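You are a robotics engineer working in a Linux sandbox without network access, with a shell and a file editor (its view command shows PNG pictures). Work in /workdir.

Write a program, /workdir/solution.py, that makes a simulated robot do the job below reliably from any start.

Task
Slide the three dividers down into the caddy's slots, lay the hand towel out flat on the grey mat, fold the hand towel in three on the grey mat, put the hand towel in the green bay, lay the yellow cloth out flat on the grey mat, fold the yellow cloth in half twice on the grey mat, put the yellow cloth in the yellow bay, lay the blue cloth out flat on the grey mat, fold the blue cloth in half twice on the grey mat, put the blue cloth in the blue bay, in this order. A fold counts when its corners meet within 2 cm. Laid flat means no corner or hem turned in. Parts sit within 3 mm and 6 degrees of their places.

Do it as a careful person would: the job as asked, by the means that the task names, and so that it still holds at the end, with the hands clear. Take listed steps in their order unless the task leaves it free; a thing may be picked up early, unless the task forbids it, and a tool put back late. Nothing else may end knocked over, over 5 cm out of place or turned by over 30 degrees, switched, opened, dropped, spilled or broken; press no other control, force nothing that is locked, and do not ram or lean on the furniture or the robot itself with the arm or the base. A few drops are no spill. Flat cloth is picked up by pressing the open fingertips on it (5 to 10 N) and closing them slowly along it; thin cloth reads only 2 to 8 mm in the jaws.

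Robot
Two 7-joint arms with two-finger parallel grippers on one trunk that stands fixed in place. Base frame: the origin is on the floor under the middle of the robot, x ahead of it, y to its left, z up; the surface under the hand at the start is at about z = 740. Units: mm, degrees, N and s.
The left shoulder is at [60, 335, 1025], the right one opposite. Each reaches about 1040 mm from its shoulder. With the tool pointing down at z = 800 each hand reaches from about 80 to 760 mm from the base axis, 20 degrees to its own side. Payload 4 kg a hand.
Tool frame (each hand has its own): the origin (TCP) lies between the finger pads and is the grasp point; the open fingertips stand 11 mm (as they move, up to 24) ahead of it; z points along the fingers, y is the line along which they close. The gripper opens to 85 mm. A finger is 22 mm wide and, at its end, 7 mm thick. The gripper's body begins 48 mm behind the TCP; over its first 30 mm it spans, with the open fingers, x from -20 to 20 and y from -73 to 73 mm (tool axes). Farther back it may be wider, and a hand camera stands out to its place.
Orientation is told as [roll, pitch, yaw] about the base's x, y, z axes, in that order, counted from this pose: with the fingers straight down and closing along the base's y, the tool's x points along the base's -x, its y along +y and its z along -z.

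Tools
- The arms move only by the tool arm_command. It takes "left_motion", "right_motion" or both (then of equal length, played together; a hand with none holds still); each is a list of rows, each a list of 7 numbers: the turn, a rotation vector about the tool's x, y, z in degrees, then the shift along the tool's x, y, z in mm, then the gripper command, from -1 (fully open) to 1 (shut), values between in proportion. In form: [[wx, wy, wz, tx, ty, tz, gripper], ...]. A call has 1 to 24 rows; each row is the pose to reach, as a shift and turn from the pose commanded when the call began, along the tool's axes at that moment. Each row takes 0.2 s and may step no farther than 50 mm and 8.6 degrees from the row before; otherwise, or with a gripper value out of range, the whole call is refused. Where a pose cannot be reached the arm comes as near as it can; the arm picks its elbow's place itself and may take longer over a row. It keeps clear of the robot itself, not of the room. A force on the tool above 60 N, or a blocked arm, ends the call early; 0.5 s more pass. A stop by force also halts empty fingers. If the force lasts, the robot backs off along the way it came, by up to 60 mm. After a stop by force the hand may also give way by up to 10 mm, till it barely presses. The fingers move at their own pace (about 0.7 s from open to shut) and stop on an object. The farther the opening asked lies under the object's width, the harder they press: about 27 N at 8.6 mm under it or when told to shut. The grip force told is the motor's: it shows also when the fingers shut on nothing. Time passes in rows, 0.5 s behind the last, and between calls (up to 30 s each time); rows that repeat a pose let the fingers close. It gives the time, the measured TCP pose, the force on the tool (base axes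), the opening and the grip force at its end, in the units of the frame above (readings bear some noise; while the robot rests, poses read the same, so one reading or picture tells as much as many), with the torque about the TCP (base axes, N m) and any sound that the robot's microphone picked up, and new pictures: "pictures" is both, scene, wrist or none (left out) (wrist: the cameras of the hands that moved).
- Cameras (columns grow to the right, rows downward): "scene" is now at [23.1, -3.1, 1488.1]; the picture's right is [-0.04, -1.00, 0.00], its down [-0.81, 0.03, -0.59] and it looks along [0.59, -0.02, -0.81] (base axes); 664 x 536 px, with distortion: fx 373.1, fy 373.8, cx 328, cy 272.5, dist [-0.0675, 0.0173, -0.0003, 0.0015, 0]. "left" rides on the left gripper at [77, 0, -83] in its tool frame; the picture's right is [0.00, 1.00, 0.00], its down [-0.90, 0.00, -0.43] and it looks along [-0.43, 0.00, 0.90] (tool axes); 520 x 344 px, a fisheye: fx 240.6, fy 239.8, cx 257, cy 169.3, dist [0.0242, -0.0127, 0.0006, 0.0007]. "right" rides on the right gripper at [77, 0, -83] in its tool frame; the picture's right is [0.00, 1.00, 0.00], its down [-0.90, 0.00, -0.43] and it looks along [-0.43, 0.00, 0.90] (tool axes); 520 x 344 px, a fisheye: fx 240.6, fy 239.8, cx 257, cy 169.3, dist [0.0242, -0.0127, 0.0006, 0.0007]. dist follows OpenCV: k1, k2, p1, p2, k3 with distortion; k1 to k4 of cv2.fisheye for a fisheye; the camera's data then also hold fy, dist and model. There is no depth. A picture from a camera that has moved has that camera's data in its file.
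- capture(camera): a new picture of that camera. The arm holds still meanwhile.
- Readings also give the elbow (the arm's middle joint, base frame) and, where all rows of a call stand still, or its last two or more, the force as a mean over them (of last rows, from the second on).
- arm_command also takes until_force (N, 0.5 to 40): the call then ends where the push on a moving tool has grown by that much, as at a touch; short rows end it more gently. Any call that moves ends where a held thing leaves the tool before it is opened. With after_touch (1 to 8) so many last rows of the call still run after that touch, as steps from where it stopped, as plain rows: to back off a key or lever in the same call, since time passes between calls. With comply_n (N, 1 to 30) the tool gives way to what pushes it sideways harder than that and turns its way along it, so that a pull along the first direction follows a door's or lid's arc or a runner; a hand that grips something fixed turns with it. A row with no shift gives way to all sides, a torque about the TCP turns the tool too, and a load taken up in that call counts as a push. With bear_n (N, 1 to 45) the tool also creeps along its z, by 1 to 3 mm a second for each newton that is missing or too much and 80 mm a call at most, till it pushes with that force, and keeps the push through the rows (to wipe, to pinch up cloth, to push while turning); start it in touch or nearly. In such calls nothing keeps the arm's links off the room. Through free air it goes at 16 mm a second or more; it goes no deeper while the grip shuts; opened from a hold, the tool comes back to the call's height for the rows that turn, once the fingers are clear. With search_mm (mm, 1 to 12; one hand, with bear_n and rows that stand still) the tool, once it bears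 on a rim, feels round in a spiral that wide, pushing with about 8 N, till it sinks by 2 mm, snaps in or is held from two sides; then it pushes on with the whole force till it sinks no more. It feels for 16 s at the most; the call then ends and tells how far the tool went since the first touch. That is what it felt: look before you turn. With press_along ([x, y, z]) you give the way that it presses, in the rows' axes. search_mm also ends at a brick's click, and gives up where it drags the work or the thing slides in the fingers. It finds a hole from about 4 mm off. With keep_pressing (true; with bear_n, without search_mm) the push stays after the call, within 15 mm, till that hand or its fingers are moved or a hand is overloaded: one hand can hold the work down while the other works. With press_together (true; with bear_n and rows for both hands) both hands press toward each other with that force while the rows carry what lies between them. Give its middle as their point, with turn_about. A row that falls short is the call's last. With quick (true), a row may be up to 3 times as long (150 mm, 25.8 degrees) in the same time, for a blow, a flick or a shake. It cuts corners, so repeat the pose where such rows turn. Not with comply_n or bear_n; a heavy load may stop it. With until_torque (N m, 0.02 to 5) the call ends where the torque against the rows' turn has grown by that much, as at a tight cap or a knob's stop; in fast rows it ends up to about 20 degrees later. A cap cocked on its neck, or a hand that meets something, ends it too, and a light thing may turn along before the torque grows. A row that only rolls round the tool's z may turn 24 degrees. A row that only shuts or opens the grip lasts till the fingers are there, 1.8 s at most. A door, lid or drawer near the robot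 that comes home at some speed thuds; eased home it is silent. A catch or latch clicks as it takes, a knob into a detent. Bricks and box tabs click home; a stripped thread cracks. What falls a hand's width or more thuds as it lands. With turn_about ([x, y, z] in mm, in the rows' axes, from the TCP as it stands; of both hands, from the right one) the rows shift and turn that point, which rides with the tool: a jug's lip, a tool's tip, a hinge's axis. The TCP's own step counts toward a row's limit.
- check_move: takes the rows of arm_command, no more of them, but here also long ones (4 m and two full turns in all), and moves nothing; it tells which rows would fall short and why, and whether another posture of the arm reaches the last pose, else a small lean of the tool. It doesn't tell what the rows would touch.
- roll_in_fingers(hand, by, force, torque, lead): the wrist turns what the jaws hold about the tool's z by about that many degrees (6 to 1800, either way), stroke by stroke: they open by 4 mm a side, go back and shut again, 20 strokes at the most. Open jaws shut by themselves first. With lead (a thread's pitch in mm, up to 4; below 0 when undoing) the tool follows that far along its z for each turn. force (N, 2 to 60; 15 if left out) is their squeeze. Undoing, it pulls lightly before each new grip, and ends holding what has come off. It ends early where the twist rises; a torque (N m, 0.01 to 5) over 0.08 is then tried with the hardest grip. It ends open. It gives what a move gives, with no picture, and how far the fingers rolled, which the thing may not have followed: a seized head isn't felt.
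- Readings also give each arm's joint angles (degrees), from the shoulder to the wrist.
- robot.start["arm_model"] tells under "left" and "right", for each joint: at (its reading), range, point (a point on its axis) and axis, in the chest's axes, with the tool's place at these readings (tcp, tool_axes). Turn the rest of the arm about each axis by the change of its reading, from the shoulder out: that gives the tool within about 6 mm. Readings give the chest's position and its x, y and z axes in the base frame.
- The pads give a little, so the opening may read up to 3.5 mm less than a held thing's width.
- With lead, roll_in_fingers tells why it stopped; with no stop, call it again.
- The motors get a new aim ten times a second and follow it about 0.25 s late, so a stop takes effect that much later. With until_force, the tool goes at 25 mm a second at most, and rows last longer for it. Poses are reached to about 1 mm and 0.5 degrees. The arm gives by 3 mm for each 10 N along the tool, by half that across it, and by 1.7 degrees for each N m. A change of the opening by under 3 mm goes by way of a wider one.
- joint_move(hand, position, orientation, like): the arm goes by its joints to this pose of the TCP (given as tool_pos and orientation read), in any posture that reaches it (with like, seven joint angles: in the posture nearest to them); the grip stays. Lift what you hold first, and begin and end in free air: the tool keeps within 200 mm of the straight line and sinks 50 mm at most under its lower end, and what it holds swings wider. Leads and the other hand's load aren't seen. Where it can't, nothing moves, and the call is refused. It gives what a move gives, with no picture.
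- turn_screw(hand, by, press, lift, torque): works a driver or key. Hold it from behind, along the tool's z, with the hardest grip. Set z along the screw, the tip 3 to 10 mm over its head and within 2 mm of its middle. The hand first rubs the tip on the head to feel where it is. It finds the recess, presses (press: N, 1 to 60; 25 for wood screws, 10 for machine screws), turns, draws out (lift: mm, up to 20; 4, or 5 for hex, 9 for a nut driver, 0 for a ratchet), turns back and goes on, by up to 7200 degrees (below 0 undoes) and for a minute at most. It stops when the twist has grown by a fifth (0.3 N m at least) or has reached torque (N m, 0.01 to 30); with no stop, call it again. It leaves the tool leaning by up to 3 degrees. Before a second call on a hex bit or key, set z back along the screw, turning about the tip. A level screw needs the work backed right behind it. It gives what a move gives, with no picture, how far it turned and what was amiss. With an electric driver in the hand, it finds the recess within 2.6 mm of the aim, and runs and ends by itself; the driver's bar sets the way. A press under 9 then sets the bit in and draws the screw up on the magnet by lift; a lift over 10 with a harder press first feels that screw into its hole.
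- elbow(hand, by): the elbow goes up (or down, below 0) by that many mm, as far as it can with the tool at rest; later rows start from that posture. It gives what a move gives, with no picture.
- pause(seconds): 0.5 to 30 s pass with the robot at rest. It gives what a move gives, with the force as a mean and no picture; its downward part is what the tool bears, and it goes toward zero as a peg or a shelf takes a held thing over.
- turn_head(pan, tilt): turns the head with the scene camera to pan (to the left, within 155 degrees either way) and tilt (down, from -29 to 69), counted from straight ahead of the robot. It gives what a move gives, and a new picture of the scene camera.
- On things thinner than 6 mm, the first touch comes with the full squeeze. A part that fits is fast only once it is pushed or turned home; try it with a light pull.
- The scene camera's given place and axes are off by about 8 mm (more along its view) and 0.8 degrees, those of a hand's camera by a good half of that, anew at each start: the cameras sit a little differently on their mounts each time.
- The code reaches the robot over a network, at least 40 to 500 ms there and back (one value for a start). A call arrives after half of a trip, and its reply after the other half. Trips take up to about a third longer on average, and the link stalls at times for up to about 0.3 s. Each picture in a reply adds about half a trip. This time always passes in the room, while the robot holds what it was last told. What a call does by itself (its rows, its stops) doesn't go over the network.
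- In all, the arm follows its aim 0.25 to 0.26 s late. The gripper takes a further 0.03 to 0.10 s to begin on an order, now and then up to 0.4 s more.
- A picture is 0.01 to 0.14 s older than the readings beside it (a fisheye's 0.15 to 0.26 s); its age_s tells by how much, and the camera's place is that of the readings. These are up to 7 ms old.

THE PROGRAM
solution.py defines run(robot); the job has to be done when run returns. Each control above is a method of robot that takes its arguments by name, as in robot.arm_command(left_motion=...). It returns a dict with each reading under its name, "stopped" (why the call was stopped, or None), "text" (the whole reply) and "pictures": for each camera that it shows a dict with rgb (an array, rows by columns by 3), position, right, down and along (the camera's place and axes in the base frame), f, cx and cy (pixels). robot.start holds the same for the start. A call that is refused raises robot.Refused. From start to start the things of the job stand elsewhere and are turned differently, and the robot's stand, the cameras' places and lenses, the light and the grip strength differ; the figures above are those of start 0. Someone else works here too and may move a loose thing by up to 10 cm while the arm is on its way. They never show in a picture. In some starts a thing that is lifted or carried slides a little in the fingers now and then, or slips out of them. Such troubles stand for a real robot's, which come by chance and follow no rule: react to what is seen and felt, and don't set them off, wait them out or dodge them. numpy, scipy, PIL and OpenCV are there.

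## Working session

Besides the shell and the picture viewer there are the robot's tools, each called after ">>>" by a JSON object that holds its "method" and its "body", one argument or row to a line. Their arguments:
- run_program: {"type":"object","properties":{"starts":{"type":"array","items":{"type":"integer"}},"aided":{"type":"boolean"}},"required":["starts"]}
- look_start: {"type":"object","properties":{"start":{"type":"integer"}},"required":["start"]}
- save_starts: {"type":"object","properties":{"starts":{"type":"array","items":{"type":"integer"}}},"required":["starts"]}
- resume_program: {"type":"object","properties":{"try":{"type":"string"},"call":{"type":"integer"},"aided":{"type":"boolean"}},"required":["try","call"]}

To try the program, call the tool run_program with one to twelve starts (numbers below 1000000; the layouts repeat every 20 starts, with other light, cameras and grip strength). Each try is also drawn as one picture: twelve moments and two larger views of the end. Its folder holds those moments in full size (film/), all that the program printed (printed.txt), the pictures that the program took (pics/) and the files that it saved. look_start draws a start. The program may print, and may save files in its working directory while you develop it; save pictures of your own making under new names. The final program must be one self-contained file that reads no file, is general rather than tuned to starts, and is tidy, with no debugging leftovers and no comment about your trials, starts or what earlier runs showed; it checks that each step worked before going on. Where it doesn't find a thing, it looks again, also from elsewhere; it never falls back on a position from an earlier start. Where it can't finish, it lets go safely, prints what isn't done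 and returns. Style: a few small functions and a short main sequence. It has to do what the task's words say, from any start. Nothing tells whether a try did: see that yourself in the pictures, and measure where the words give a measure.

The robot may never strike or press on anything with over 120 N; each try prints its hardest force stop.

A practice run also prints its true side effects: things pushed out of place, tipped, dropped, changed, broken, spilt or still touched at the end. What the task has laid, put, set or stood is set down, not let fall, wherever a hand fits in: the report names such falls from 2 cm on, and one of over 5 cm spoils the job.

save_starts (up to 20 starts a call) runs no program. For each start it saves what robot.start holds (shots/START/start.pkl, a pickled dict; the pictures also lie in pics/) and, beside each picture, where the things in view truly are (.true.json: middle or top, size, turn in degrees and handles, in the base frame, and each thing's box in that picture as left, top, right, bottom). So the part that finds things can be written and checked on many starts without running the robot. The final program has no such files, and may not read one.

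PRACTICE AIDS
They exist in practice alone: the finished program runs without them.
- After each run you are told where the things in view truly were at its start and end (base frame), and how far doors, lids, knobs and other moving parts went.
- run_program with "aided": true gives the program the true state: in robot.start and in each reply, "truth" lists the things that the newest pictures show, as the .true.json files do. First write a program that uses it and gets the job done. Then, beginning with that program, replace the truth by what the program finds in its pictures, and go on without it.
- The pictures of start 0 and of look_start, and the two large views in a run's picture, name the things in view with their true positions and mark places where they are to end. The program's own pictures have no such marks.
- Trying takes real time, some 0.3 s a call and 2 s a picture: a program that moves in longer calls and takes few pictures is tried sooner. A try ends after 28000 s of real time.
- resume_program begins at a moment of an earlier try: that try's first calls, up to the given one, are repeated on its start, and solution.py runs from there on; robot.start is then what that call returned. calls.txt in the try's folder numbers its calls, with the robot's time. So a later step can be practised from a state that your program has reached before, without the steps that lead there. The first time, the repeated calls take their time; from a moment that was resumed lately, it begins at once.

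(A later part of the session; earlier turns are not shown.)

>>> {"method": "run_program", "body": {
  "starts": [513,514,515,516,517,518,519,520,521,522,523,524]
}}

```text
start 513: the program ran to its end; ended at 2957 s after 1016 calls; force stops 0; side effects: none; picture: runs/020_start513/film.png
truly, at the start (base frame, mm): divider middle [635.0, 330.0, 759.0], turned -85.0 degrees; divider middle [673.0, 333.0, 759.0], turned -85.0 degrees; divider middle [711.0, 336.0, 759.0], turned -85.0 degrees; hand towel middle [724.0, 56.0, 756.0]; grey mat top [660.0, -40.0, 740.0], turned 90.0 degrees; green bay top [531.0, -165.0, 744.0], turned -90.0 degrees; yellow cloth middle [752.0, -295.0, 760.0]; yellow bay top [366.0, -255.0, 744.0], turned -90.0 degrees; blue cloth middle [697.0, -147.0, 759.0]; blue bay top [366.0, -75.0, 744.0], turned -90.0 degrees; control knob middle [541.0, 687.0, 752.0], turned -90.0 degrees; control knob middle [541.0, 743.0, 752.0], turned -90.0 degrees; cloth caddy middle [442.0, -165.0, 757.0], turned -90.0 degrees; fuse middle [595.0, 678.0, 753.0], turned -90.0 degrees; relay middle [607.0, 743.0, 761.0], turned -75.0 degrees; fuse middle [637.0, 678.0, 753.0], turned -90.0 degrees
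truly, at the end (base frame, mm): divider middle [365.0, -165.0, 759.0], turned 0.0 degrees; divider middle [456.0, -256.0, 759.0], turned -90.0 degrees; divider middle [456.0, -73.0, 759.0], turned -90.0 degrees; hand towel middle [538.0, -167.0, 756.0]; grey mat top [660.0, -40.0, 740.0], turned 90.0 degrees; green bay top [532.0, -165.0, 744.0], turned -90.0 degrees; yellow cloth middle [361.0, -245.0, 750.0]; yellow bay top [366.0, -255.0, 744.0], turned -90.0 degrees; blue cloth middle [697.0, -146.0, 757.0]; blue bay top [366.0, -75.0, 744.0], turned -90.0 degrees; orange t-shirt middle [396.0, -517.0, 766.0]; shirt basket middle [520.0, -525.0, 765.0], turned -90.0 degrees; control knob middle [541.0, 687.0, 752.0], turned -90.0 degrees; cloth caddy middle [442.0, -165.0, 757.0], turned -90.0 degrees; orange t-shirt middle [635.0, -509.0, 770.0]; control knob middle [541.0, 743.0, 752.0], turned -90.0 degrees

start 514: the program ran to its end; ended at 2955 s after 1156 calls; force stops 0; side effects: none; picture: runs/020_start514/film.png
truly, at the start (base frame, mm): divider middle [631.0, 387.0, 759.0], turned -104.0 degrees; divider middle [668.0, 378.0, 759.0], turned -104.0 degrees; divider middle [704.0, 369.0, 759.0], turned -104.0 degrees; hand towel middle [724.0, 56.0, 756.0]; grey mat top [660.0, -40.0, 740.0], turned 90.0 degrees; green bay top [531.0, -165.0, 744.0], turned -90.0 degrees; yellow cloth middle [752.0, -295.0, 760.0]; yellow bay top [366.0, -255.0, 744.0], turned -90.0 degrees; blue cloth middle [697.0, -147.0, 759.0]; blue bay top [366.0, -75.0, 744.0], turned -90.0 degrees; cloth caddy middle [442.0, -165.0, 757.0], turned -90.0 degrees; orange t-shirt middle [396.0, -517.0, 766.0]; shirt basket middle [520.0, -525.0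, 765.0], turned -90.0 degrees; orange t-shirt middle [635.0, -509.0, 770.0]
truly, at the end (base frame, mm): divider middle [455.0, -73.0, 759.0], turned -90.0 degrees; divider middle [365.0, -164.0, 759.0], turned 0.0 degrees; divider middle [455.0, -255.0, 759.0], turned -90.0 degrees; hand towel middle [533.0, -171.0, 754.0]; grey mat top [660.0, -40.0, 740.0], turned 90.0 degrees; green bay top [531.0, -164.0, 744.0], turned -90.0 degrees; yellow cloth middle [369.0, 280.0, 748.0]; yellow bay top [366.0, -254.0, 744.0], turned -90.0 degrees; blue cloth middle [698.0, -147.0, 759.0]; blue bay top [366.0, -74.0, 744.0], turned -90.0 degrees; orange t-shirt middle [396.0, -517.0, 766.0]; shirt basket middle [520.0, -525.0, 765.0], turned -90.0 degrees; control knob middle [541.0, 687.0, 752.0], turned -90.0 degrees; cloth caddy middle [442.0, -164.0, 757.0], turned -90.0 degrees; orange t-shirt middle [635.0, -509.0, 770.0]; control knob middle [541.0, 743.0, 752.0], turned -90.0 degrees

start 515: the program ran to its end; ended at 2960 s after 1119 calls; force stops 1, the hardest at 60 N; side effects: none; picture: runs/020_start515/film.png
truly, at the start (base frame, mm): divider middle [636.0, 349.0, 759.0], turned -64.0 degrees; divider middle [670.0, 366.0, 759.0], turned -64.0 degrees; divider middle [704.0, 382.0, 759.0], turned -64.0 degrees; hand towel middle [724.0, 56.0, 756.0]; grey mat top [660.0, -40.0, 740.0], turned 90.0 degrees; green bay top [531.0, -165.0, 744.0], turned -90.0 degrees; yellow cloth middle [752.0, -295.0, 760.0]; yellow bay top [366.0, -255.0, 744.0], turned -90.0 degrees; blue cloth middle [697.0, -147.0, 759.0]; blue bay top [366.0, -75.0, 744.0], turned -90.0 degrees; cloth caddy middle [442.0, -165.0, 757.0], turned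 -90.0 degrees; divider holder middle [670.0, 366.0, 748.0], turned -64.0 degrees; orange t-shirt middle [396.0, -517.0, 766.0]
truly, at the end (base frame, mm): divider middle [365.0, -166.0, 759.0], turned 0.0 degrees; divider middle [456.0, -258.0, 759.0], turned -90.0 degrees; divider middle [456.0, -76.0, 759.0], turned -90.0 degrees; hand towel middle [536.0, -169.0, 756.0]; grey mat top [660.0, -40.0, 740.0], turned 90.0 degrees; green bay top [532.0, -166.0, 744.0], turned -90.0 degrees; yellow cloth middle [415.0, 308.0, 752.0]; yellow bay top [366.0, -256.0, 744.0], turned -90.0 degrees; blue cloth middle [698.0, -147.0, 759.0]; blue bay top [366.0, -76.0, 744.0], turned -90.0 degrees; orange t-shirt middle [396.0, -517.0, 766.0]; shirt basket middle [520.0, -525.0, 765.0], turned -90.0 degrees; control knob middle [541.0, 687.0, 752.0], turned -90.0 degrees; cloth caddy middle [442.0, -166.0, 757.0], turned -90.0 degrees; orange t-shirt middle [635.0, -509.0, 770.0]; control knob middle [541.0, 743.0, 752.0], turned -90.0 degrees

start 516: the program ran to its end; ended at 2932 s after 1047 calls; force stops 0; side effects: shirt basket was pushed out of place; picture: runs/020_start516/film.png
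truly, at the start (base frame, mm): divider middle [636.0, 394.0, 759.0], turned -101.0 degrees; divider middle [673.0, 387.0, 759.0], turned -101.0 degrees; divider middle [710.0, 380.0, 759.0], turned -101.0 degrees; hand towel middle [724.0, 56.0, 756.0]; grey mat top [660.0, -40.0, 740.0], turned 90.0 degrees; green bay top [531.0, -165.0, 744.0], turned -90.0 degrees; yellow cloth middle [752.0, -295.0, 760.0]; yellow bay top [366.0, -255.0, 744.0], turned -90.0 degrees; blue cloth middle [697.0, -147.0, 759.0]; blue bay top [366.0, -75.0, 744.0], turned -90.0 degrees; control knob middle [541.0, 687.0, 752.0], turned -90.0 degrees; control knob middle [541.0, 743.0, 752.0], turned -90.0 degrees; cloth caddy middle [442.0, -165.0, 757.0], turned -90.0 degrees; orange t-shirt middle [635.0, -509.0, 770.0]; fuse middle [595.0, 678.0, 753.0], turned -90.0 degrees; relay middle [607.0, 743.0, 761.0], turned -75.0 degrees
truly, at the end (base frame, mm): divider middle [366.0, -163.0, 759.0], turned 0.0 degrees; divider middle [456.0, -256.0, 759.0], turned -90.0 degrees; divider middle [456.0, -73.0, 759.0], turned -90.0 degrees; hand towel middle [534.0, -163.0, 755.0]; grey mat top [660.0, -40.0, 740.0], turned 90.0 degrees; green bay top [532.0, -164.0, 744.0], turned -90.0 degrees; yellow cloth middle [389.0, 235.0, 742.0]; yellow bay top [366.0, -254.0, 744.0], turned -90.0 degrees; blue cloth middle [697.0, -147.0, 759.0]; blue bay top [367.0, -74.0, 744.0], turned -90.0 degrees; orange t-shirt middle [476.0, -481.0, 766.0]; control knob middle [541.0, 687.0, 752.0], turned -90.0 degrees; shirt basket middle [607.0, -492.0, 765.0], turned -92.0 degrees; cloth caddy middle [443.0, -164.0, 757.0], turned -90.0 degrees; control knob middle [541.0, 743.0, 752.0],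 turned -90.0 degrees; fuse middle [595.0, 678.0, 753.0], turned -90.0 degrees

start 517: the program ran to its end; ended at 2925 s after 1105 calls; force stops 0; side effects: none; picture: runs/020_start517/film.png
truly, at the start (base frame, mm): divider middle [633.0, 316.0, 759.0], turned -81.0 degrees; divider middle [671.0, 322.0, 759.0], turned -81.0 degrees; divider middle [708.0, 328.0, 759.0], turned -81.0 degrees; hand towel middle [724.0, 56.0, 756.0]; grey mat top [660.0, -40.0, 740.0], turned 90.0 degrees; green bay top [532.0, -165.0, 744.0], turned -90.0 degrees; yellow cloth middle [753.0, -295.0, 760.0]; yellow bay top [366.0, -255.0, 744.0], turned -90.0 degrees; blue cloth middle [697.0, -147.0, 759.0]; blue bay top [366.0, -75.0, 744.0], turned -90.0 degrees; cloth caddy middle [442.0, -165.0, 757.0], turned -90.0 degrees; orange t-shirt middle [635.0, -509.0, 770.0]; orange t-shirt middle [396.0, -517.0, 766.0]; shirt basket middle [520.0, -525.0, 765.0], turned -90.0 degrees; divider holder middle [671.0, 322.0, 748.0], turned -81.0 degrees
truly, at the end (base frame, mm): divider middle [365.0, -165.0, 759.0], turned 0.0 degrees; divider middle [455.0, -257.0, 759.0], turned -90.0 degrees; divider middle [456.0, -75.0, 759.0], turned -90.0 degrees; hand towel middle [529.0, -167.0, 755.0]; grey mat top [660.0, -40.0, 740.0], turned 90.0 degrees; green bay top [531.0, -166.0, 744.0], turned -90.0 degrees; yellow cloth middle [360.0, -247.0, 752.0]; yellow bay top [365.0, -255.0, 744.0], turned -90.0 degrees; blue cloth middle [443.0, 156.0, 748.0]; blue bay top [366.0, -75.0, 744.0], turned -90.0 degrees; orange t-shirt middle [396.0, -517.0, 766.0]; shirt basket middle [520.0, -525.0, 765.0], turned -90.0 degrees; control knob middle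 [541.0, 687.0, 752.0], turned -90.0 degrees; cloth caddy middle [442.0, -165.0, 757.0], turned -90.0 degrees; orange t-shirt middle [635.0, -509.0, 770.0]; control knob middle [541.0, 743.0, 752.0], turned -90.0 degrees

start 518: the program ran to its end; ended at 2959 s after 1060 calls; force stops 0; side effects: none; picture: runs/020_start518/film.png
truly, at the start (base frame, mm): divider middle [639.0, 343.0, 759.0], turned -115.0 degrees; divider middle [673.0, 327.0, 759.0], turned -115.0 degrees; divider middle [708.0, 311.0, 759.0], turned -115.0 degrees; hand towel middle [724.0, 56.0, 756.0]; grey mat top [660.0, -40.0, 740.0], turned 90.0 degrees; green bay top [532.0, -165.0, 744.0], turned -90.0 degrees; yellow cloth middle [753.0, -295.0, 760.0]; yellow bay top [366.0, -255.0, 744.0], turned -90.0 degrees; blue cloth middle [697.0, -147.0, 759.0]; blue bay top [366.0, -75.0, 744.0], turned -90.0 degrees; cloth caddy middle [442.0, -165.0, 757.0], turned -90.0 degrees; orange t-shirt middle [396.0, -517.0, 766.0]; divider holder middle [673.0, 327.0, 748.0], turned -115.0 degrees; shirt basket middle [520.0, -525.0, 765.0], turned -90.0 degrees; orange t-shirt middle [635.0, -509.0, 770.0]
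truly, at the end (base frame, mm): divider middle [456.0, -75.0, 759.0], turned 90.0 degrees; divider middle [365.0, -166.0, 759.0], turned -180.0 degrees; divider middle [456.0, -257.0, 759.0], turned 90.0 degrees; hand towel middle [532.0, -171.0, 756.0]; grey mat top [660.0, -40.0, 740.0], turned 90.0 degrees; green bay top [532.0, -165.0, 744.0], turned -90.0 degrees; yellow cloth middle [400.0, 232.0, 742.0]; yellow bay top [366.0, -256.0, 744.0], turned -90.0 degrees; blue cloth middle [697.0, -147.0, 759.0]; blue bay top [366.0, -76.0, 744.0], turned -90.0 degrees; orange t-shirt middle [396.0, -517.0, 766.0]; shirt basket middle [520.0, -525.0, 765.0], turned -90.0 degrees; control knob middle [541.0, 687.0, 752.0], turned -90.0 degrees; cloth caddy middle [442.0, -165.0, 757.0], turned -90.0 degrees; orange t-shirt middle [635.0, -509.0, 770.0]; control knob middle [541.0, 743.0, 752.0], turned -90.0 degrees

start 519: the program ran to its end; ended at 2943 s after 1034 calls; force stops 0; side effects: none; picture: runs/020_start519/film.png
truly, at the start (base frame, mm): divider middle [628.0, 388.0, 759.0], turned -114.0 degrees; divider middle [663.0, 372.0, 759.0], turned -114.0 degrees; divider middle [697.0, 357.0, 759.0], turned -114.0 degrees; hand towel middle [724.0, 56.0, 756.0]; grey mat top [660.0, -40.0, 740.0], turned 90.0 degrees; green bay top [531.0, -165.0, 744.0], turned -90.0 degrees; yellow cloth middle [752.0, -295.0, 760.0]; yellow bay top [366.0, -255.0, 744.0], turned -90.0 degrees; blue cloth middle [697.0, -147.0, 759.0]; blue bay top [366.0, -75.0, 744.0], turned -90.0 degrees; cloth caddy middle [442.0, -165.0, 757.0], turned -90.0 degrees; divider holder middle [663.0, 372.0, 748.0], turned -114.0 degrees
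truly, at the end (base frame, mm): divider middle [363.0, -165.0, 759.0], turned 180.0 degrees; divider middle [454.0, -256.0, 759.0], turned 90.0 degrees; divider middle [455.0, -75.0, 759.0], turned 90.0 degrees; hand towel middle [532.0, -164.0, 757.0]; grey mat top [660.0, -40.0, 740.0], turned 90.0 degrees; green bay top [531.0, -166.0, 744.0], turned -90.0 degrees; yellow cloth middle [369.0, 245.0, 744.0]; yellow bay top [365.0, -255.0, 744.0], turned -90.0 degrees; blue cloth middle [697.0, -147.0, 759.0]; blue bay top [366.0, -75.0, 744.0], turned -90.0 degrees; orange t-shirt middle [396.0, -517.0, 766.0]; shirt basket middle [520.0, -525.0, 765.0], turned -90.0 degrees; control knob middle [541.0, 687.0, 752.0], turned -90.0 degrees; cloth caddy middle [441.0, -166.0, 757.0], turned -90.0 degrees; orange t-shirt middle [635.0, -509.0, 770.0]; control knob middle [541.0, 743.0, 752.0], turned -90.0 degrees

start 520: the program ran to its end; ended at 2944 s after 1014 calls; force stops 0; side effects: none; picture: runs/020_start520/film.png
truly, at the start (base frame, mm): divider middle [626.0, 309.0, 759.0], turned -86.0 degrees; divider middle [664.0, 311.0, 759.0], turned -86.0 degrees; divider middle [702.0, 314.0, 759.0], turned -86.0 degrees; hand towel middle [724.0, 56.0, 756.0]; grey mat top [660.0, -40.0, 740.0], turned 90.0 degrees; green bay top [532.0, -165.0, 744.0], turned -90.0 degrees; yellow cloth middle [753.0, -295.0, 760.0]; yellow bay top [366.0, -255.0, 744.0], turned -90.0 degrees; blue cloth middle [697.0, -147.0, 759.0]; blue bay top [366.0, -75.0, 744.0], turned -90.0 degrees; divider holder middle [664.0, 311.0, 748.0], turned -86.0 degrees; cloth caddy middle [442.0, -165.0, 757.0], turned -90.0 degrees; orange t-shirt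 middle [396.0, -517.0, 766.0]; shirt basket middle [520.0, -525.0, 765.0], turned -90.0 degrees; orange t-shirt middle [635.0, -509.0, 770.0]
truly, at the end (base frame, mm): divider middle [366.0, -163.0, 759.0], turned 0.0 degrees; divider middle [456.0, -255.0, 759.0], turned -90.0 degrees; divider middle [456.0, -71.0, 759.0], turned -90.0 degrees; hand towel middle [535.0, -164.0, 754.0]; grey mat top [660.0, -40.0, 740.0], turned 90.0 degrees; green bay top [532.0, -164.0, 744.0], turned -90.0 degrees; yellow cloth middle [408.0, 304.0, 750.0]; yellow bay top [366.0, -253.0, 744.0], turned -90.0 degrees; blue cloth middle [697.0, -147.0, 759.0]; blue bay top [367.0, -73.0, 744.0], turned -90.0 degrees; orange t-shirt middle [396.0, -517.0, 766.0]; shirt basket middle [520.0, -525.0, 765.0], turned -90.0 degrees; control knob middle [541.0, 687.0, 752.0], turned -90.0 degrees; cloth caddy middle [443.0, -163.0, 757.0], turned -90.0 degrees; orange t-shirt middle [635.0, -509.0, 770.0]; control knob middle [541.0, 743.0, 752.0], turned -90.0 degrees

start 521: the program ran to its end; ended at 2939 s after 990 calls; force stops 0; side effects: none; picture: runs/020_start521/film.png
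truly, at the start (base frame, mm): divider middle [627.0, 328.0, 759.0], turned -86.0 degrees; divider middle [665.0, 331.0, 759.0], turned -86.0 degrees; divider middle [703.0, 334.0, 759.0], turned -86.0 degrees; hand towel middle [724.0, 56.0, 756.0]; grey mat top [660.0, -40.0, 740.0], turned 90.0 degrees; green bay top [532.0, -165.0, 744.0], turned -90.0 degrees; yellow cloth middle [753.0, -295.0, 760.0]; yellow bay top [366.0, -255.0, 744.0], turned -90.0 degrees; blue cloth middle [697.0, -147.0, 759.0]; blue bay top [366.0, -75.0, 744.0], turned -90.0 degrees; divider holder middle [665.0, 331.0, 748.0], turned -86.0 degrees; cloth caddy middle [442.0, -165.0, 757.0], turned -90.0 degrees; orange t-shirt middle [396.0, -517.0, 766.0]; shirt basket middle [520.0, -525.0, 765.0], turned -90.0 degrees; orange t-shirt middle [635.0, -509.0, 770.0]
truly, at the end (base frame, mm): divider middle [456.0, -74.0, 759.0], turned -90.0 degrees; divider middle [364.0, -165.0, 759.0], turned 0.0 degrees; divider middle [456.0, -256.0, 759.0], turned -90.0 degrees; hand towel middle [539.0, -164.0, 755.0]; grey mat top [660.0, -40.0, 740.0], turned 90.0 degrees; green bay top [532.0, -165.0, 744.0], turned -90.0 degrees; yellow cloth middle [416.0, 235.0, 742.0]; yellow bay top [367.0, -255.0, 744.0], turned -90.0 degrees; blue cloth middle [697.0, -147.0, 759.0]; blue bay top [367.0, -75.0, 744.0], turned -90.0 degrees; orange t-shirt middle [396.0, -517.0, 766.0]; shirt basket middle [520.0, -525.0, 765.0], turned -90.0 degrees; control knob middle [541.0, 687.0, 752.0], turned -90.0 degrees; cloth caddy middle [443.0, -165.0, 757.0], turned -90.0 degrees; orange t-shirt middle [635.0, -509.0, 770.0]; control knob middle [541.0, 743.0, 752.0], turned -90.0 degrees

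start 522: the program ran to its end; ended at 2924 s after 1158 calls; force stops 0; side effects: none; picture: runs/020_start522/film.png
truly, at the start (base frame, mm): divider middle [631.0, 372.0, 759.0], turned -91.0 degrees; divider middle [669.0, 372.0, 759.0], turned -91.0 degrees; divider middle [707.0, 371.0, 759.0], turned -91.0 degrees; hand towel middle [724.0, 56.0, 756.0]; grey mat top [660.0, -40.0, 740.0], turned 90.0 degrees; green bay top [531.0, -165.0, 744.0], turned -90.0 degrees; yellow cloth middle [752.0, -295.0, 760.0]; yellow bay top [366.0, -255.0, 744.0], turned -90.0 degrees; blue cloth middle [697.0, -147.0, 759.0]; blue bay top [366.0, -75.0, 744.0], turned -90.0 degrees; cloth caddy middle [442.0, -165.0, 757.0], turned -90.0 degrees; orange t-shirt middle [635.0, -509.0, 770.0]; divider holder middle [669.0, 372.0, 748.0], turned -91.0 degrees; shirt basket middle [520.0, -525.0, 765.0], turned -90.0 degrees; orange t-shirt middle [396.0, -517.0, 766.0]
truly, at the end (base frame, mm): divider middle [457.0, -75.0, 759.0], turned -90.0 degrees; divider middle [366.0, -167.0, 759.0], turned 0.0 degrees; divider middle [456.0, -259.0, 759.0], turned -90.0 degrees; hand towel middle [533.0, -168.0, 758.0]; grey mat top [660.0, -40.0, 740.0], turned 90.0 degrees; green bay top [532.0, -167.0, 744.0], turned -90.0 degrees; yellow cloth middle [363.0, -251.0, 752.0]; yellow bay top [367.0, -257.0, 744.0], turned -90.0 degrees; blue cloth middle [406.0, 252.0, 742.0]; blue bay top [367.0, -77.0, 744.0], turned -90.0 degrees; orange t-shirt middle [396.0, -517.0, 766.0]; shirt basket middle [520.0, -525.0, 765.0], turned -90.0 degrees; control knob middle [541.0, 687.0, 752.0], turned -90.0 degrees; cloth caddy middle [443.0, -167.0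, 757.0], turned -90.0 degrees; orange t-shirt middle [635.0, -509.0, 770.0]; control knob middle [541.0, 743.0, 752.0], turned -90.0 degrees

start 523: the program ran to its end; ended at 2941 s after 1134 calls; force stops 0; side effects: none; picture: runs/020_start523/film.png
truly, at the start (base frame, mm): divider middle [582.0, 263.0, 759.0], turned -87.0 degrees; divider middle [620.0, 264.0, 759.0], turned -87.0 degrees; divider middle [658.0, 266.0, 759.0], turned -87.0 degrees; hand towel middle [674.0, 6.0, 756.0]; grey mat top [610.0, -90.0, 740.0], turned 90.0 degrees; green bay top [482.0, -215.0, 744.0], turned -90.0 degrees; yellow cloth middle [703.0, -345.0, 760.0]; yellow bay top [316.0, -305.0, 744.0], turned -90.0 degrees; blue cloth middle [647.0, -197.0, 759.0]; blue bay top [316.0, -125.0, 744.0], turned -90.0 degrees; divider holder middle [620.0, 264.0, 748.0], turned -87.0 degrees; cloth caddy middle [392.0, -215.0, 757.0], turned -90.0 degrees; orange t-shirt middle [585.0, -559.0, 770.0]; shirt basket middle [470.0, -575.0, 765.0], turned -90.0 degrees; orange t-shirt middle [346.0, -567.0, 766.0]
truly, at the end (base frame, mm): divider middle [407.0, -125.0, 759.0], turned -90.0 degrees; divider middle [315.0, -216.0, 759.0], turned 0.0 degrees; divider middle [406.0, -308.0, 759.0], turned -90.0 degrees; hand towel middle [481.0, -215.0, 755.0]; grey mat top [610.0, -90.0, 740.0], turned 90.0 degrees; green bay top [482.0, -216.0, 744.0], turned -90.0 degrees; yellow cloth middle [400.0, 198.0, 742.0]; yellow bay top [317.0, -306.0, 744.0], turned -90.0 degrees; blue cloth middle [647.0, -197.0, 759.0]; blue bay top [317.0, -126.0, 744.0], turned -90.0 degrees; orange t-shirt middle [346.0, -567.0, 766.0]; control knob middle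 [491.0, 637.0, 752.0], turned -90.0 degrees; cloth caddy middle [393.0, -216.0, 757.0], turned -90.0 degrees; shirt basket middle [470.0, -575.0, 765.0], turned -90.0 degrees; control knob middle [491.0, 693.0, 752.0], turned -90.0 degrees; fuse middle [545.0, 628.0, 753.0], turned -90.0 degrees

start 524: the program ran to its end; ended at 2974 s after 1147 calls; force stops 0; side effects: none; picture: runs/020_start524/film.png
truly, at the start (base frame, mm): divider middle [628.0, 347.0, 759.0], turned -113.0 degrees; divider middle [663.0, 332.0, 759.0], turned -113.0 degrees; divider middle [698.0, 317.0, 759.0], turned -113.0 degrees; hand towel middle [724.0, 56.0, 756.0]; grey mat top [660.0, -40.0, 740.0], turned 90.0 degrees; green bay top [532.0, -165.0, 744.0], turned -90.0 degrees; yellow cloth middle [753.0, -295.0, 760.0]; yellow bay top [366.0, -255.0, 744.0], turned -90.0 degrees; blue cloth middle [697.0, -147.0, 759.0]; blue bay top [366.0, -75.0, 744.0], turned -90.0 degrees; cloth caddy middle [442.0, -165.0, 757.0], turned -90.0 degrees; orange t-shirt middle [635.0, -509.0, 770.0]; shirt basket middle [520.0, -525.0, 765.0], turned -90.0 degrees; orange t-shirt middle [396.0, -517.0, 766.0]; divider holder middle [663.0, 332.0, 748.0], turned -113.0 degrees
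truly, at the end (base frame, mm): divider middle [354.0, -64.0, 759.0], turned 180.0 degrees; divider middle [444.0, -155.0, 759.0], turned 90.0 degrees; divider middle [445.0, 27.0, 759.0], turned 90.0 degrees; hand towel middle [528.0, -119.0, 754.0]; grey mat top [660.0, -40.0, 740.0], turned 90.0 degrees; green bay top [521.0, -66.0, 744.0], turned -90.0 degrees; yellow cloth middle [348.0, -147.0, 750.0]; yellow bay top [355.0, -154.0, 744.0], turned -90.0 degrees; blue cloth middle [345.0, 33.0, 755.0]; blue bay top [356.0, 26.0, 744.0], turned -90.0 degrees; orange t-shirt middle [396.0, -517.0, 766.0]; shirt basket middle [520.0, -525.0, 765.0], turned -90.0 degrees; control knob middle [541.0, 687.0, 752.0], turned -90.0 degrees; orange t-shirt middle [635.0, -509.0, 770.0]; control knob middle [541.0, 743.0, 752.0], turned -90.0 degrees; fuse middle [595.0, 678.0, 753.0], turned -90.0 degrees
```

```bash
cd /workdir && python3 tools/seq.py 020 | sed 's/<R s>//g; s/!cloth_is_not_i/!n/g; s/!not_all_layers/!L/g' | cut -c1-1900
```

```text
Traceback (most recent call last):
  File "/workdir/tools/seq.py", line 14, in <module>
    if m[2][0]=='R': out.append('<%s>'%m[2][2:])
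       ~~~~^^^
IndexError: string index out of range
```

```bash
cd /workdir; ls runs | tail -15; cat tools/seq.py; wc -l src/*.py
```

```text
019_start410
019_start411
019_start412
020_start513
020_start514
020_start515
020_start516
020_start517
020_start518
020_start519
020_start520
020_start521
020_start522
020_start523
020_start524
import sys,re,glob
run=sys.argv[1]; only=sys.argv[2:]
for d in sorted(glob.glob('/workdir/runs/%s_start*'%run)):
    if only and d.split('start')[-1] not in only: continue
    out=[]; col=None
    for l in open(d+'/log.txt'):
        t=re.match(r'\[(\d+) (\d+)s',l)
        if not t: continue
        if 'DIVIDERS' in l: out.append('DIV%s@%s'%('' if 'DONE' in l else 'FAIL',t[2]))
        m=re.search(r'SEEN (\w+) after (.*?) \[(.*?)\] misfit ([\d.]+) share ([\d.]+)',l)
        if m:
            if m[1]!=col: col=m[1]; out.append('\n   %s@%s'%(col,t[2]))
            sh=float(m[5]); s=[float(x) for x in m[3].split()]
            if m[2][0]=='R': out.append('<%s>'%m[2][2:])
            out.append('%d'%round(100*sh)+('/%.0f'%float(m[4]) if sh>0.93 else '')+('[%.0f %.0f %.0f %.0f/%.0f]'%(*s,float(m[4])) if m[2][0] in 'FS' else ''))
        m=re.search(r'PINCH (.*?) \{(.*)',l)
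        if m: out.append(('.' if m[2].count(':')==1 else ':') if m[1]=='spread' else '<%s>'%m[1].replace('sp ',''))
        if 'Trying again' in l: out.append('!'+l.split('again: ')[1].strip().replace('the ','').replace(' ','_')[:14])
        if 'FLAT' in l: out.append('FLAT')
        if 'STOWED' in l: out.append(('NOT' if 'NOT' in l else '')+'STOWED@'+t[2])
    print(d.split('start')[-1],' '.join(out).replace(' . ','.').replace(' : ',':').replace(' <','<').replace('> ','>'))
  146 src/base.py
  249 src/caddy.py
  449 src/cloth.py
  113 src/dev.py
  316 src/dividers.py
   91 src/main.py
  225 src/rig.py
  198 src/sight.py
  127 src/vision.py
 1914 total
```

```bash
cd /workdir; sed -i "s/m\[2\]\[0\]=='R'/m[2][:1]=='R'/; s/if m\[2\]\[0\] in 'FS' else/if m[2][:1] in ('F','S') else/" tools/seq.py; python3 tools/seq.py 020; for s in 513 520; do tail -2 runs/020_start$s/log.txt | cut -c1-200; done
```

```text
513 DIV@287 
   green@305 40:57:84:88<A>41:99/4<F3>35[122 258 111 251/6].43:56:40:44:58:56:91<A>84:92<A>83:92<A>84:92<A>84:92<A>83:92<A>98/6<F3>35[112 251 123 254/9].!cloth_is_not_i 23.35:46:47:100/5<F3>34[110 255 112 262/6]<SR>STOWED@1691 
   yellow@1705 24.45:80:80:96/18<A>97/7<s>97/7<s>96/7<s>97/7<A>99/4<F1>51[122 250 124 242/9].!cloth_is_not_i 48.!cloth_is_not_i 48.!cloth_is_not_i 47.!cloth_is_not_i 30.28:46:67:100/5<F1>51[123 244 122 248/5]<F2>27[128 127 123 129/9]<SR>NOTSTOWED@2521<fetch>39:41:76:80:99/13<s>99/8<s>99/8<F1>50[121 247 122 244/7]<F2>25[120 123 122 126/5]<SR>NOTSTOWED@2947
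514 DIV@259 
   green@275 41:56:96/6<A>97/9<A>97/7<s>97/7<s>97/7<A>92<A>83:96/5<A>30.44.50:70:101/6<F3>34[104 256 117 252/7]<SR>STOWED@813 
   yellow@827 24.38:55:!cloth_is_not_i 51:84:90<A>83:98/6<F1>50[122 244 120 244/5]<F2>24[123 117 116 126/11].!cloth_is_not_i 20.29.38:74:94/17<A>97/6<F1>50[121 244 122 246/8].!cloth_is_not_i 49.74:86:95/17<A>99/10<s>99/11<s>99/5<F1>50[122 245 124 242/4]<F2>25[122 123 120 124/4]<SR>NOTSTOWED@1759<fetch>22.42:43:40.43.36:80:71:98/8<s>98/6<F1>50[122 245 122 245/6]<F2>26[128 124 118 130/14].26.47.!cloth_is_not_i 45.33.52:!cloth_is_not_i 51:50.35.40:!cloth_is_not_i 39:36:40.62:63:80:73:64:85:94/11<A>82:!cloth_is_not_i
515 DIV@274 
   green@291 40:56:98/5<F3>36[110 260 124 258/7].31:34:39:48:73:98/7<A>83:92<A>84:97/8<A>96/9<A>97/6<F3>34[104 252 115 261/5]<SR>STOWED@934 
   yellow@948 25.34:!cloth_is_not_i 40.41:70:!cloth_is_not_i 63:44:!cloth_is_not_i 39.29.43:79:94/12<s>95/9<A>92<A>100/10<s>100/5<F1>51[122 248 123 243/6]<F2>26[125 126 127 123/4]<SR>NOTSTOWED@1632<fetch>22.27.38.40.14<fetch>10<fetch>!yellow_cloth_i 14<fetch>27.!yellow_cloth_i 16.11.17<fetch>38.44:63:72:78:77:71:86:96/9<s>96/7<F1>48[108 247 123 242/6].!cloth_is_not_i 45.!cloth_is_not_i 45.59:96/11<s>96/9<s>96/9<s>96/9<A>98/9<s>98/8<F1>51[124 250 123 245/4]<F2>26[124 123 121 133/3] .
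516 !divider_is_not DIV@303 
   green@321 40:44:76:98/4<F3>34[116 254 109 259/6]<SR>STOWED@532 
   yellow@547 25.!cloth_is_not_i 28.!cloth_is_not_i 26.39:48:64:98/4<F1>50[122 245 120 241/3]<F2>27[132 126 124 123/10]<SR>NOTSTOWED@924<fetch>16.16.25.37:69:98/5<F1>50[123 248 119 247/10].!cloth_is_not_i 21.33.57:54:87<A>99/5<F1>51[123 252 121 245/12].!cloth_is_not_i 37:46:!arms_are_in_ea 45:!arms_are_in_ea 45:29:60:96/18<A>98/8<F1>50[122 244 120 242/5]<F2>26[123 127 122 121/5]<SR>NOTSTOWED@1885<fetch>25:32:46.45:29:59:90<A>93/21<A>98/7<F1>49[121 246 120 239/3]<F2>26[116 124 130 122/8]<SR>NOTSTOWED@2431<fetch>60:62:!cloth_is_not_i 52.!cloth_is_not_i 47:50.34:56:74:93<A>97/10<A>
517 DIV@260 
   green@277 40:54:!arms_are_in_ea 55:!arms_are_in_ea 55:76:90<A>98/6<A>101/3<F3>34[110 248 112 266/5]<SR>STOWED@600 
   yellow@614 25.47:74:97/10<s>98/6<F1>50[121 246 122 243/2]<F2>25[127 118 124 119/6]<SR>STOWED@888 
   blue@913 21.32.51.31:56:59:88<A>97/6<F1>51[124 249 121 246/7]<F2>28[117 133 126 144/25]:48:48:44:!arms_would_mee 40:33:46:97/4<F1>50[123 244 122 243/4]<F2>27[135 124 125 122/16].29:26.46:41:37.31.56:40.32:33:34.43.30.19.21.37.59:98/14<s>98/8<s>98/7<F1>49[118 245 122 244/7]<F2>27[112 139 138 130/22]:38.24.43:50:39:83:91<A>98/14<s>98/8<F1>49[121 254 121 232/9].!cloth_is_not_i 46.!cloth_is_not_i 46.!cloth_is_not_i 24.42.32 :
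518 DIV@287 
   green@308 40:54:97/6<F3>32[102 251 110 251/5]<SR>STOWED@493 
   yellow@509 24.31.39:67:96/7<s>96/7<s>96/6<s>96/7<A>88<A>81:91<A>97/10<s>97/8<s>96/7<s>96/7<A>99/5<F1>51[124 248 123 241/5]<F2>26[124 122 121 125/4]<SR>NOTSTOWED@1161<fetch>41:85:99/7<F1>51[123 247 123 242/4]<F2>26[112 127 130 134/12].31:25:59:!cloth_is_not_i 55:95/13<s>96/10<A>99/8<F1>50[122 246 120 243/5]<F2>25[116 121 125 124/6]<SR>NOTSTOWED@1819<fetch>21.66:77:98/9<s>98/10<s>98/9<s>98/9<A>99/8<s>99/6<F1>50[121 245 123 246/5]<F2>25[122 122 120 128/8]<SR>!not_all_layers NOTSTOWED@2246 25.!cloth_is_not_i 25.!cloth_is_not_i 27:35:53:!cloth_is_not_i 42.38.38:87<A>88<A>81:90<A>82:90<A>82:90<A>82 :
519 DIV@282 
   green@306 40:56:60:83:99/4<F3>34[111 253 110 256/4]<SR>STOWED@601 
   yellow@616 24.52:73:!cloth_is_not_i 69:99/7<s>99/6<F1>50[121 246 123 243/2]<F2>26[125 123 124 123/5]<SR>NOTSTOWED@955<fetch>59:93<A>99/5<F1>50[121 245 123 247/10].!cloth_is_not_i 49.!cloth_is_not_i 48.!cloth_is_not_i 28:36.!cloth_is_not_i 33.!cloth_is_not_i 32:33.54:64:98/16<s>98/16<s>98/16<s>98/16<A>97/12<s>97/6<F1>50[126 239 120 247/12].!cloth_is_not_i 25.33.69:98/4<F1>51[123 245 123 245/4]<F2>26[123 125 124 127/8]<SR>!not_all_layers NOTSTOWED@1947 27.27.37:39:32:41:42:44:39.27.26.52:50:34.38.39.30.31:23:46:40.37:36:38 :
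520 !divider_is_not !divider_is_not DIV@507 
   green@525 40:58:100/3<F3>34[114 254 105 259/3]<SR>STOWED@754 
   yellow@772 24.68:90<A>82:75:73:90<A>82:91<A>82:91<A>82:99/15<s>98/14<s>97/18<A>92<A>83:91<A>82:98/12<s>98/11<s>98/10<s>98/10<A>99/7<F1>51[122 248 125 245/4]<F2>26[123 122 124 125/4]<SR>NOTSTOWED@1812<fetch>45:59:98/11<s>97/6<F1>50[122 244 121 245/5]<F2>26[126 123 120 127/6]<SR>NOTSTOWED@2139<fetch>55.38.48:72.38:40:33.44:76:94/18<A>95/6<F1>50[117 248 124 240/8]<F2>25[122 123 122 123/3]<SR>NOTSTOWED@2748<fetch>34.30:49 .
521 DIV@295 
   green@314 40:58:98/6<A>100/4<F3>35[119 245 116 256/8]<SR>STOWED@564 
   yellow@583 24.36:27.47.58:75:98/6<s>98/6<s>98/6<s>98/6<A>90<A>82:91<A>82:98/16<s>100/13<s>99/14<s>99/13<A>100/3<F1>51[123 248 124 245/5]<F2>28[128 134 144 123/22].45.46:34:90<A>99/7<F1>50[122 246 123 245/5]<F2>26[122 122 122 126/4]<SR>NOTSTOWED@1654<fetch>58:98/8<F1>51[121 244 125 246/6]<F2>26[122 126 126 124/5]<SR>!not_all_layers NOTSTOWED@1898 27.30.48:73:97/9<s>98/6<F1>51[120 249 125 244/9].!cloth_is_not_i 32:91<A>83:!cloth_is_not_i 82:77:99/6<F1>51[124 246 121 244/6]<F2>27[128 122 128 126/6]<SR>!not_all_layers NOTSTOWED@2517 26<SR>!not_all_layers NOTSTOWED@2563 26<SR>!not_all_layers NOTSTOWED@2607 26.39:69:88<A>81:81:91<A>
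522 DIV@254 
   green@271 40:53:99/4<F3>33[110 249 105 260/5]<SR>STOWED@454 
   yellow@468 24.42:78:97/6<F1>50[122 245 121 242/4]<F2>26[122 124 124 122/4]<SR>STOWED@713 
   blue@727 20.38.57:74:!cloth_is_not_i 73:68:!cloth_is_not_i 46.48:36:!cloth_is_not_i 45:60:92<A>98/8<s>98/7<s>98/7<s>98/7<A>97/7<s>97/8<s>97/8<s>97/8<A>99/8<s>98/7<F1>50[126 251 120 235/4]<F2>26[125 128 125 120/6]<SR>NOTSTOWED@1555<fetch>48.60:71:90<A>81:98/12<s>98/11<s>98/11<s>98/10<A>!cloth_is_not_i 42.48:46.38.34:!cloth_is_not_i 32:81:94/18<A>96/17<A>97/17<A>95/13<s>94/16<s>96/11<s>96/9<A>96/7<F1>50[122 243 124 246/6]<F2>29[123 134 136 138/12].!cloth_is_not_i 27:52:47:83:96/14<s>96/8<F1>51[123 248 123 244/9].!cloth_is_not_i 48.!cloth_is_not_i 33:57:80:93/20<A>
523 DIV@274 
   green@292 40:55:!arms_are_in_ea 55:99/5<A>100/4<F3>36[117 253 120 254/4]<SR>STOWED@526 
   yellow@541 24.36:34.33.42:70:79:94/9<A>97/10<A>96/10<s>95/9<A>97/10<A>95/8<A>97/10<A>95/8<A>94/7<A>93<A>92<A>90<A>!arms_would_mee 82:78:96/8<s>94/17<A>95/17<A>95/20<A>96/18<A>94/20<A>96/13<s>96/14<s>97/14<s>96/16<A>93/16<A>91<A>84:79:86<A>97/15<s>98/14<s>98/14<s>97/14<A>97/12<s>98/12<s>98/14<s>97/12<A>97/12<s>97/16<s>76:72:79:90<A>89<A>80:95/18<A>95/17<A>86<A>80:94/16<s>79:96/18<A>98/14<s>98/13<s>98/13<s>98/14<A>96/15<s>97/14<s>98/14<s>98/15<A>
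524 DIV@261 
   green@277 40:57:79:99/13<s>98/12<s>98/9<s>99/9<A>101/4<F3>36[106 257 125 270/12].!cloth_is_not_i 25.36:66:99/10<A>101/4<F3>36[121 257 116 257/8]<SR>STOWED@783 
   yellow@796 25.35:45:42:33.45:48:42:32.34.45:88<A>96/7<A>99/3<F1>51[122 249 124 244/5]<F2>26[128 124 121 126/4]<SR>STOWED@1438 
   blue@1452 22.26:36.37:22.55.29:69:93<A>84:99/5<F1>50[122 245 122 246/5]<F2>27[129 126 122 132/13].!cloth_is_not_i 26.!cloth_is_not_i 26.35.!cloth_is_not_i 32.36:96/5<F1>50[124 247 119 248/12].!cloth_is_not_i 26.41:71:82:90<A>84:99/4<F1>51[120 251 121 250/10].!cloth_is_not_i 22.25.30.35.41.38:45:!arms_are_in_ea 44:41:84:90<A>97/8<s>97/6<F1>50[122 248 121 244/3]<F2>26[124 122 118 130/7]<SR>NOTSTOWED@2965
[1014 2947s r5542] NOT-STOWED yellow
[1016 2956s r5547] time up
[1004 2916s r4964] PINCH spread {'left': ([461.0, 213.0, -4.0, -44.0], 3.2)}
[1014 2944s r5007] time up
```

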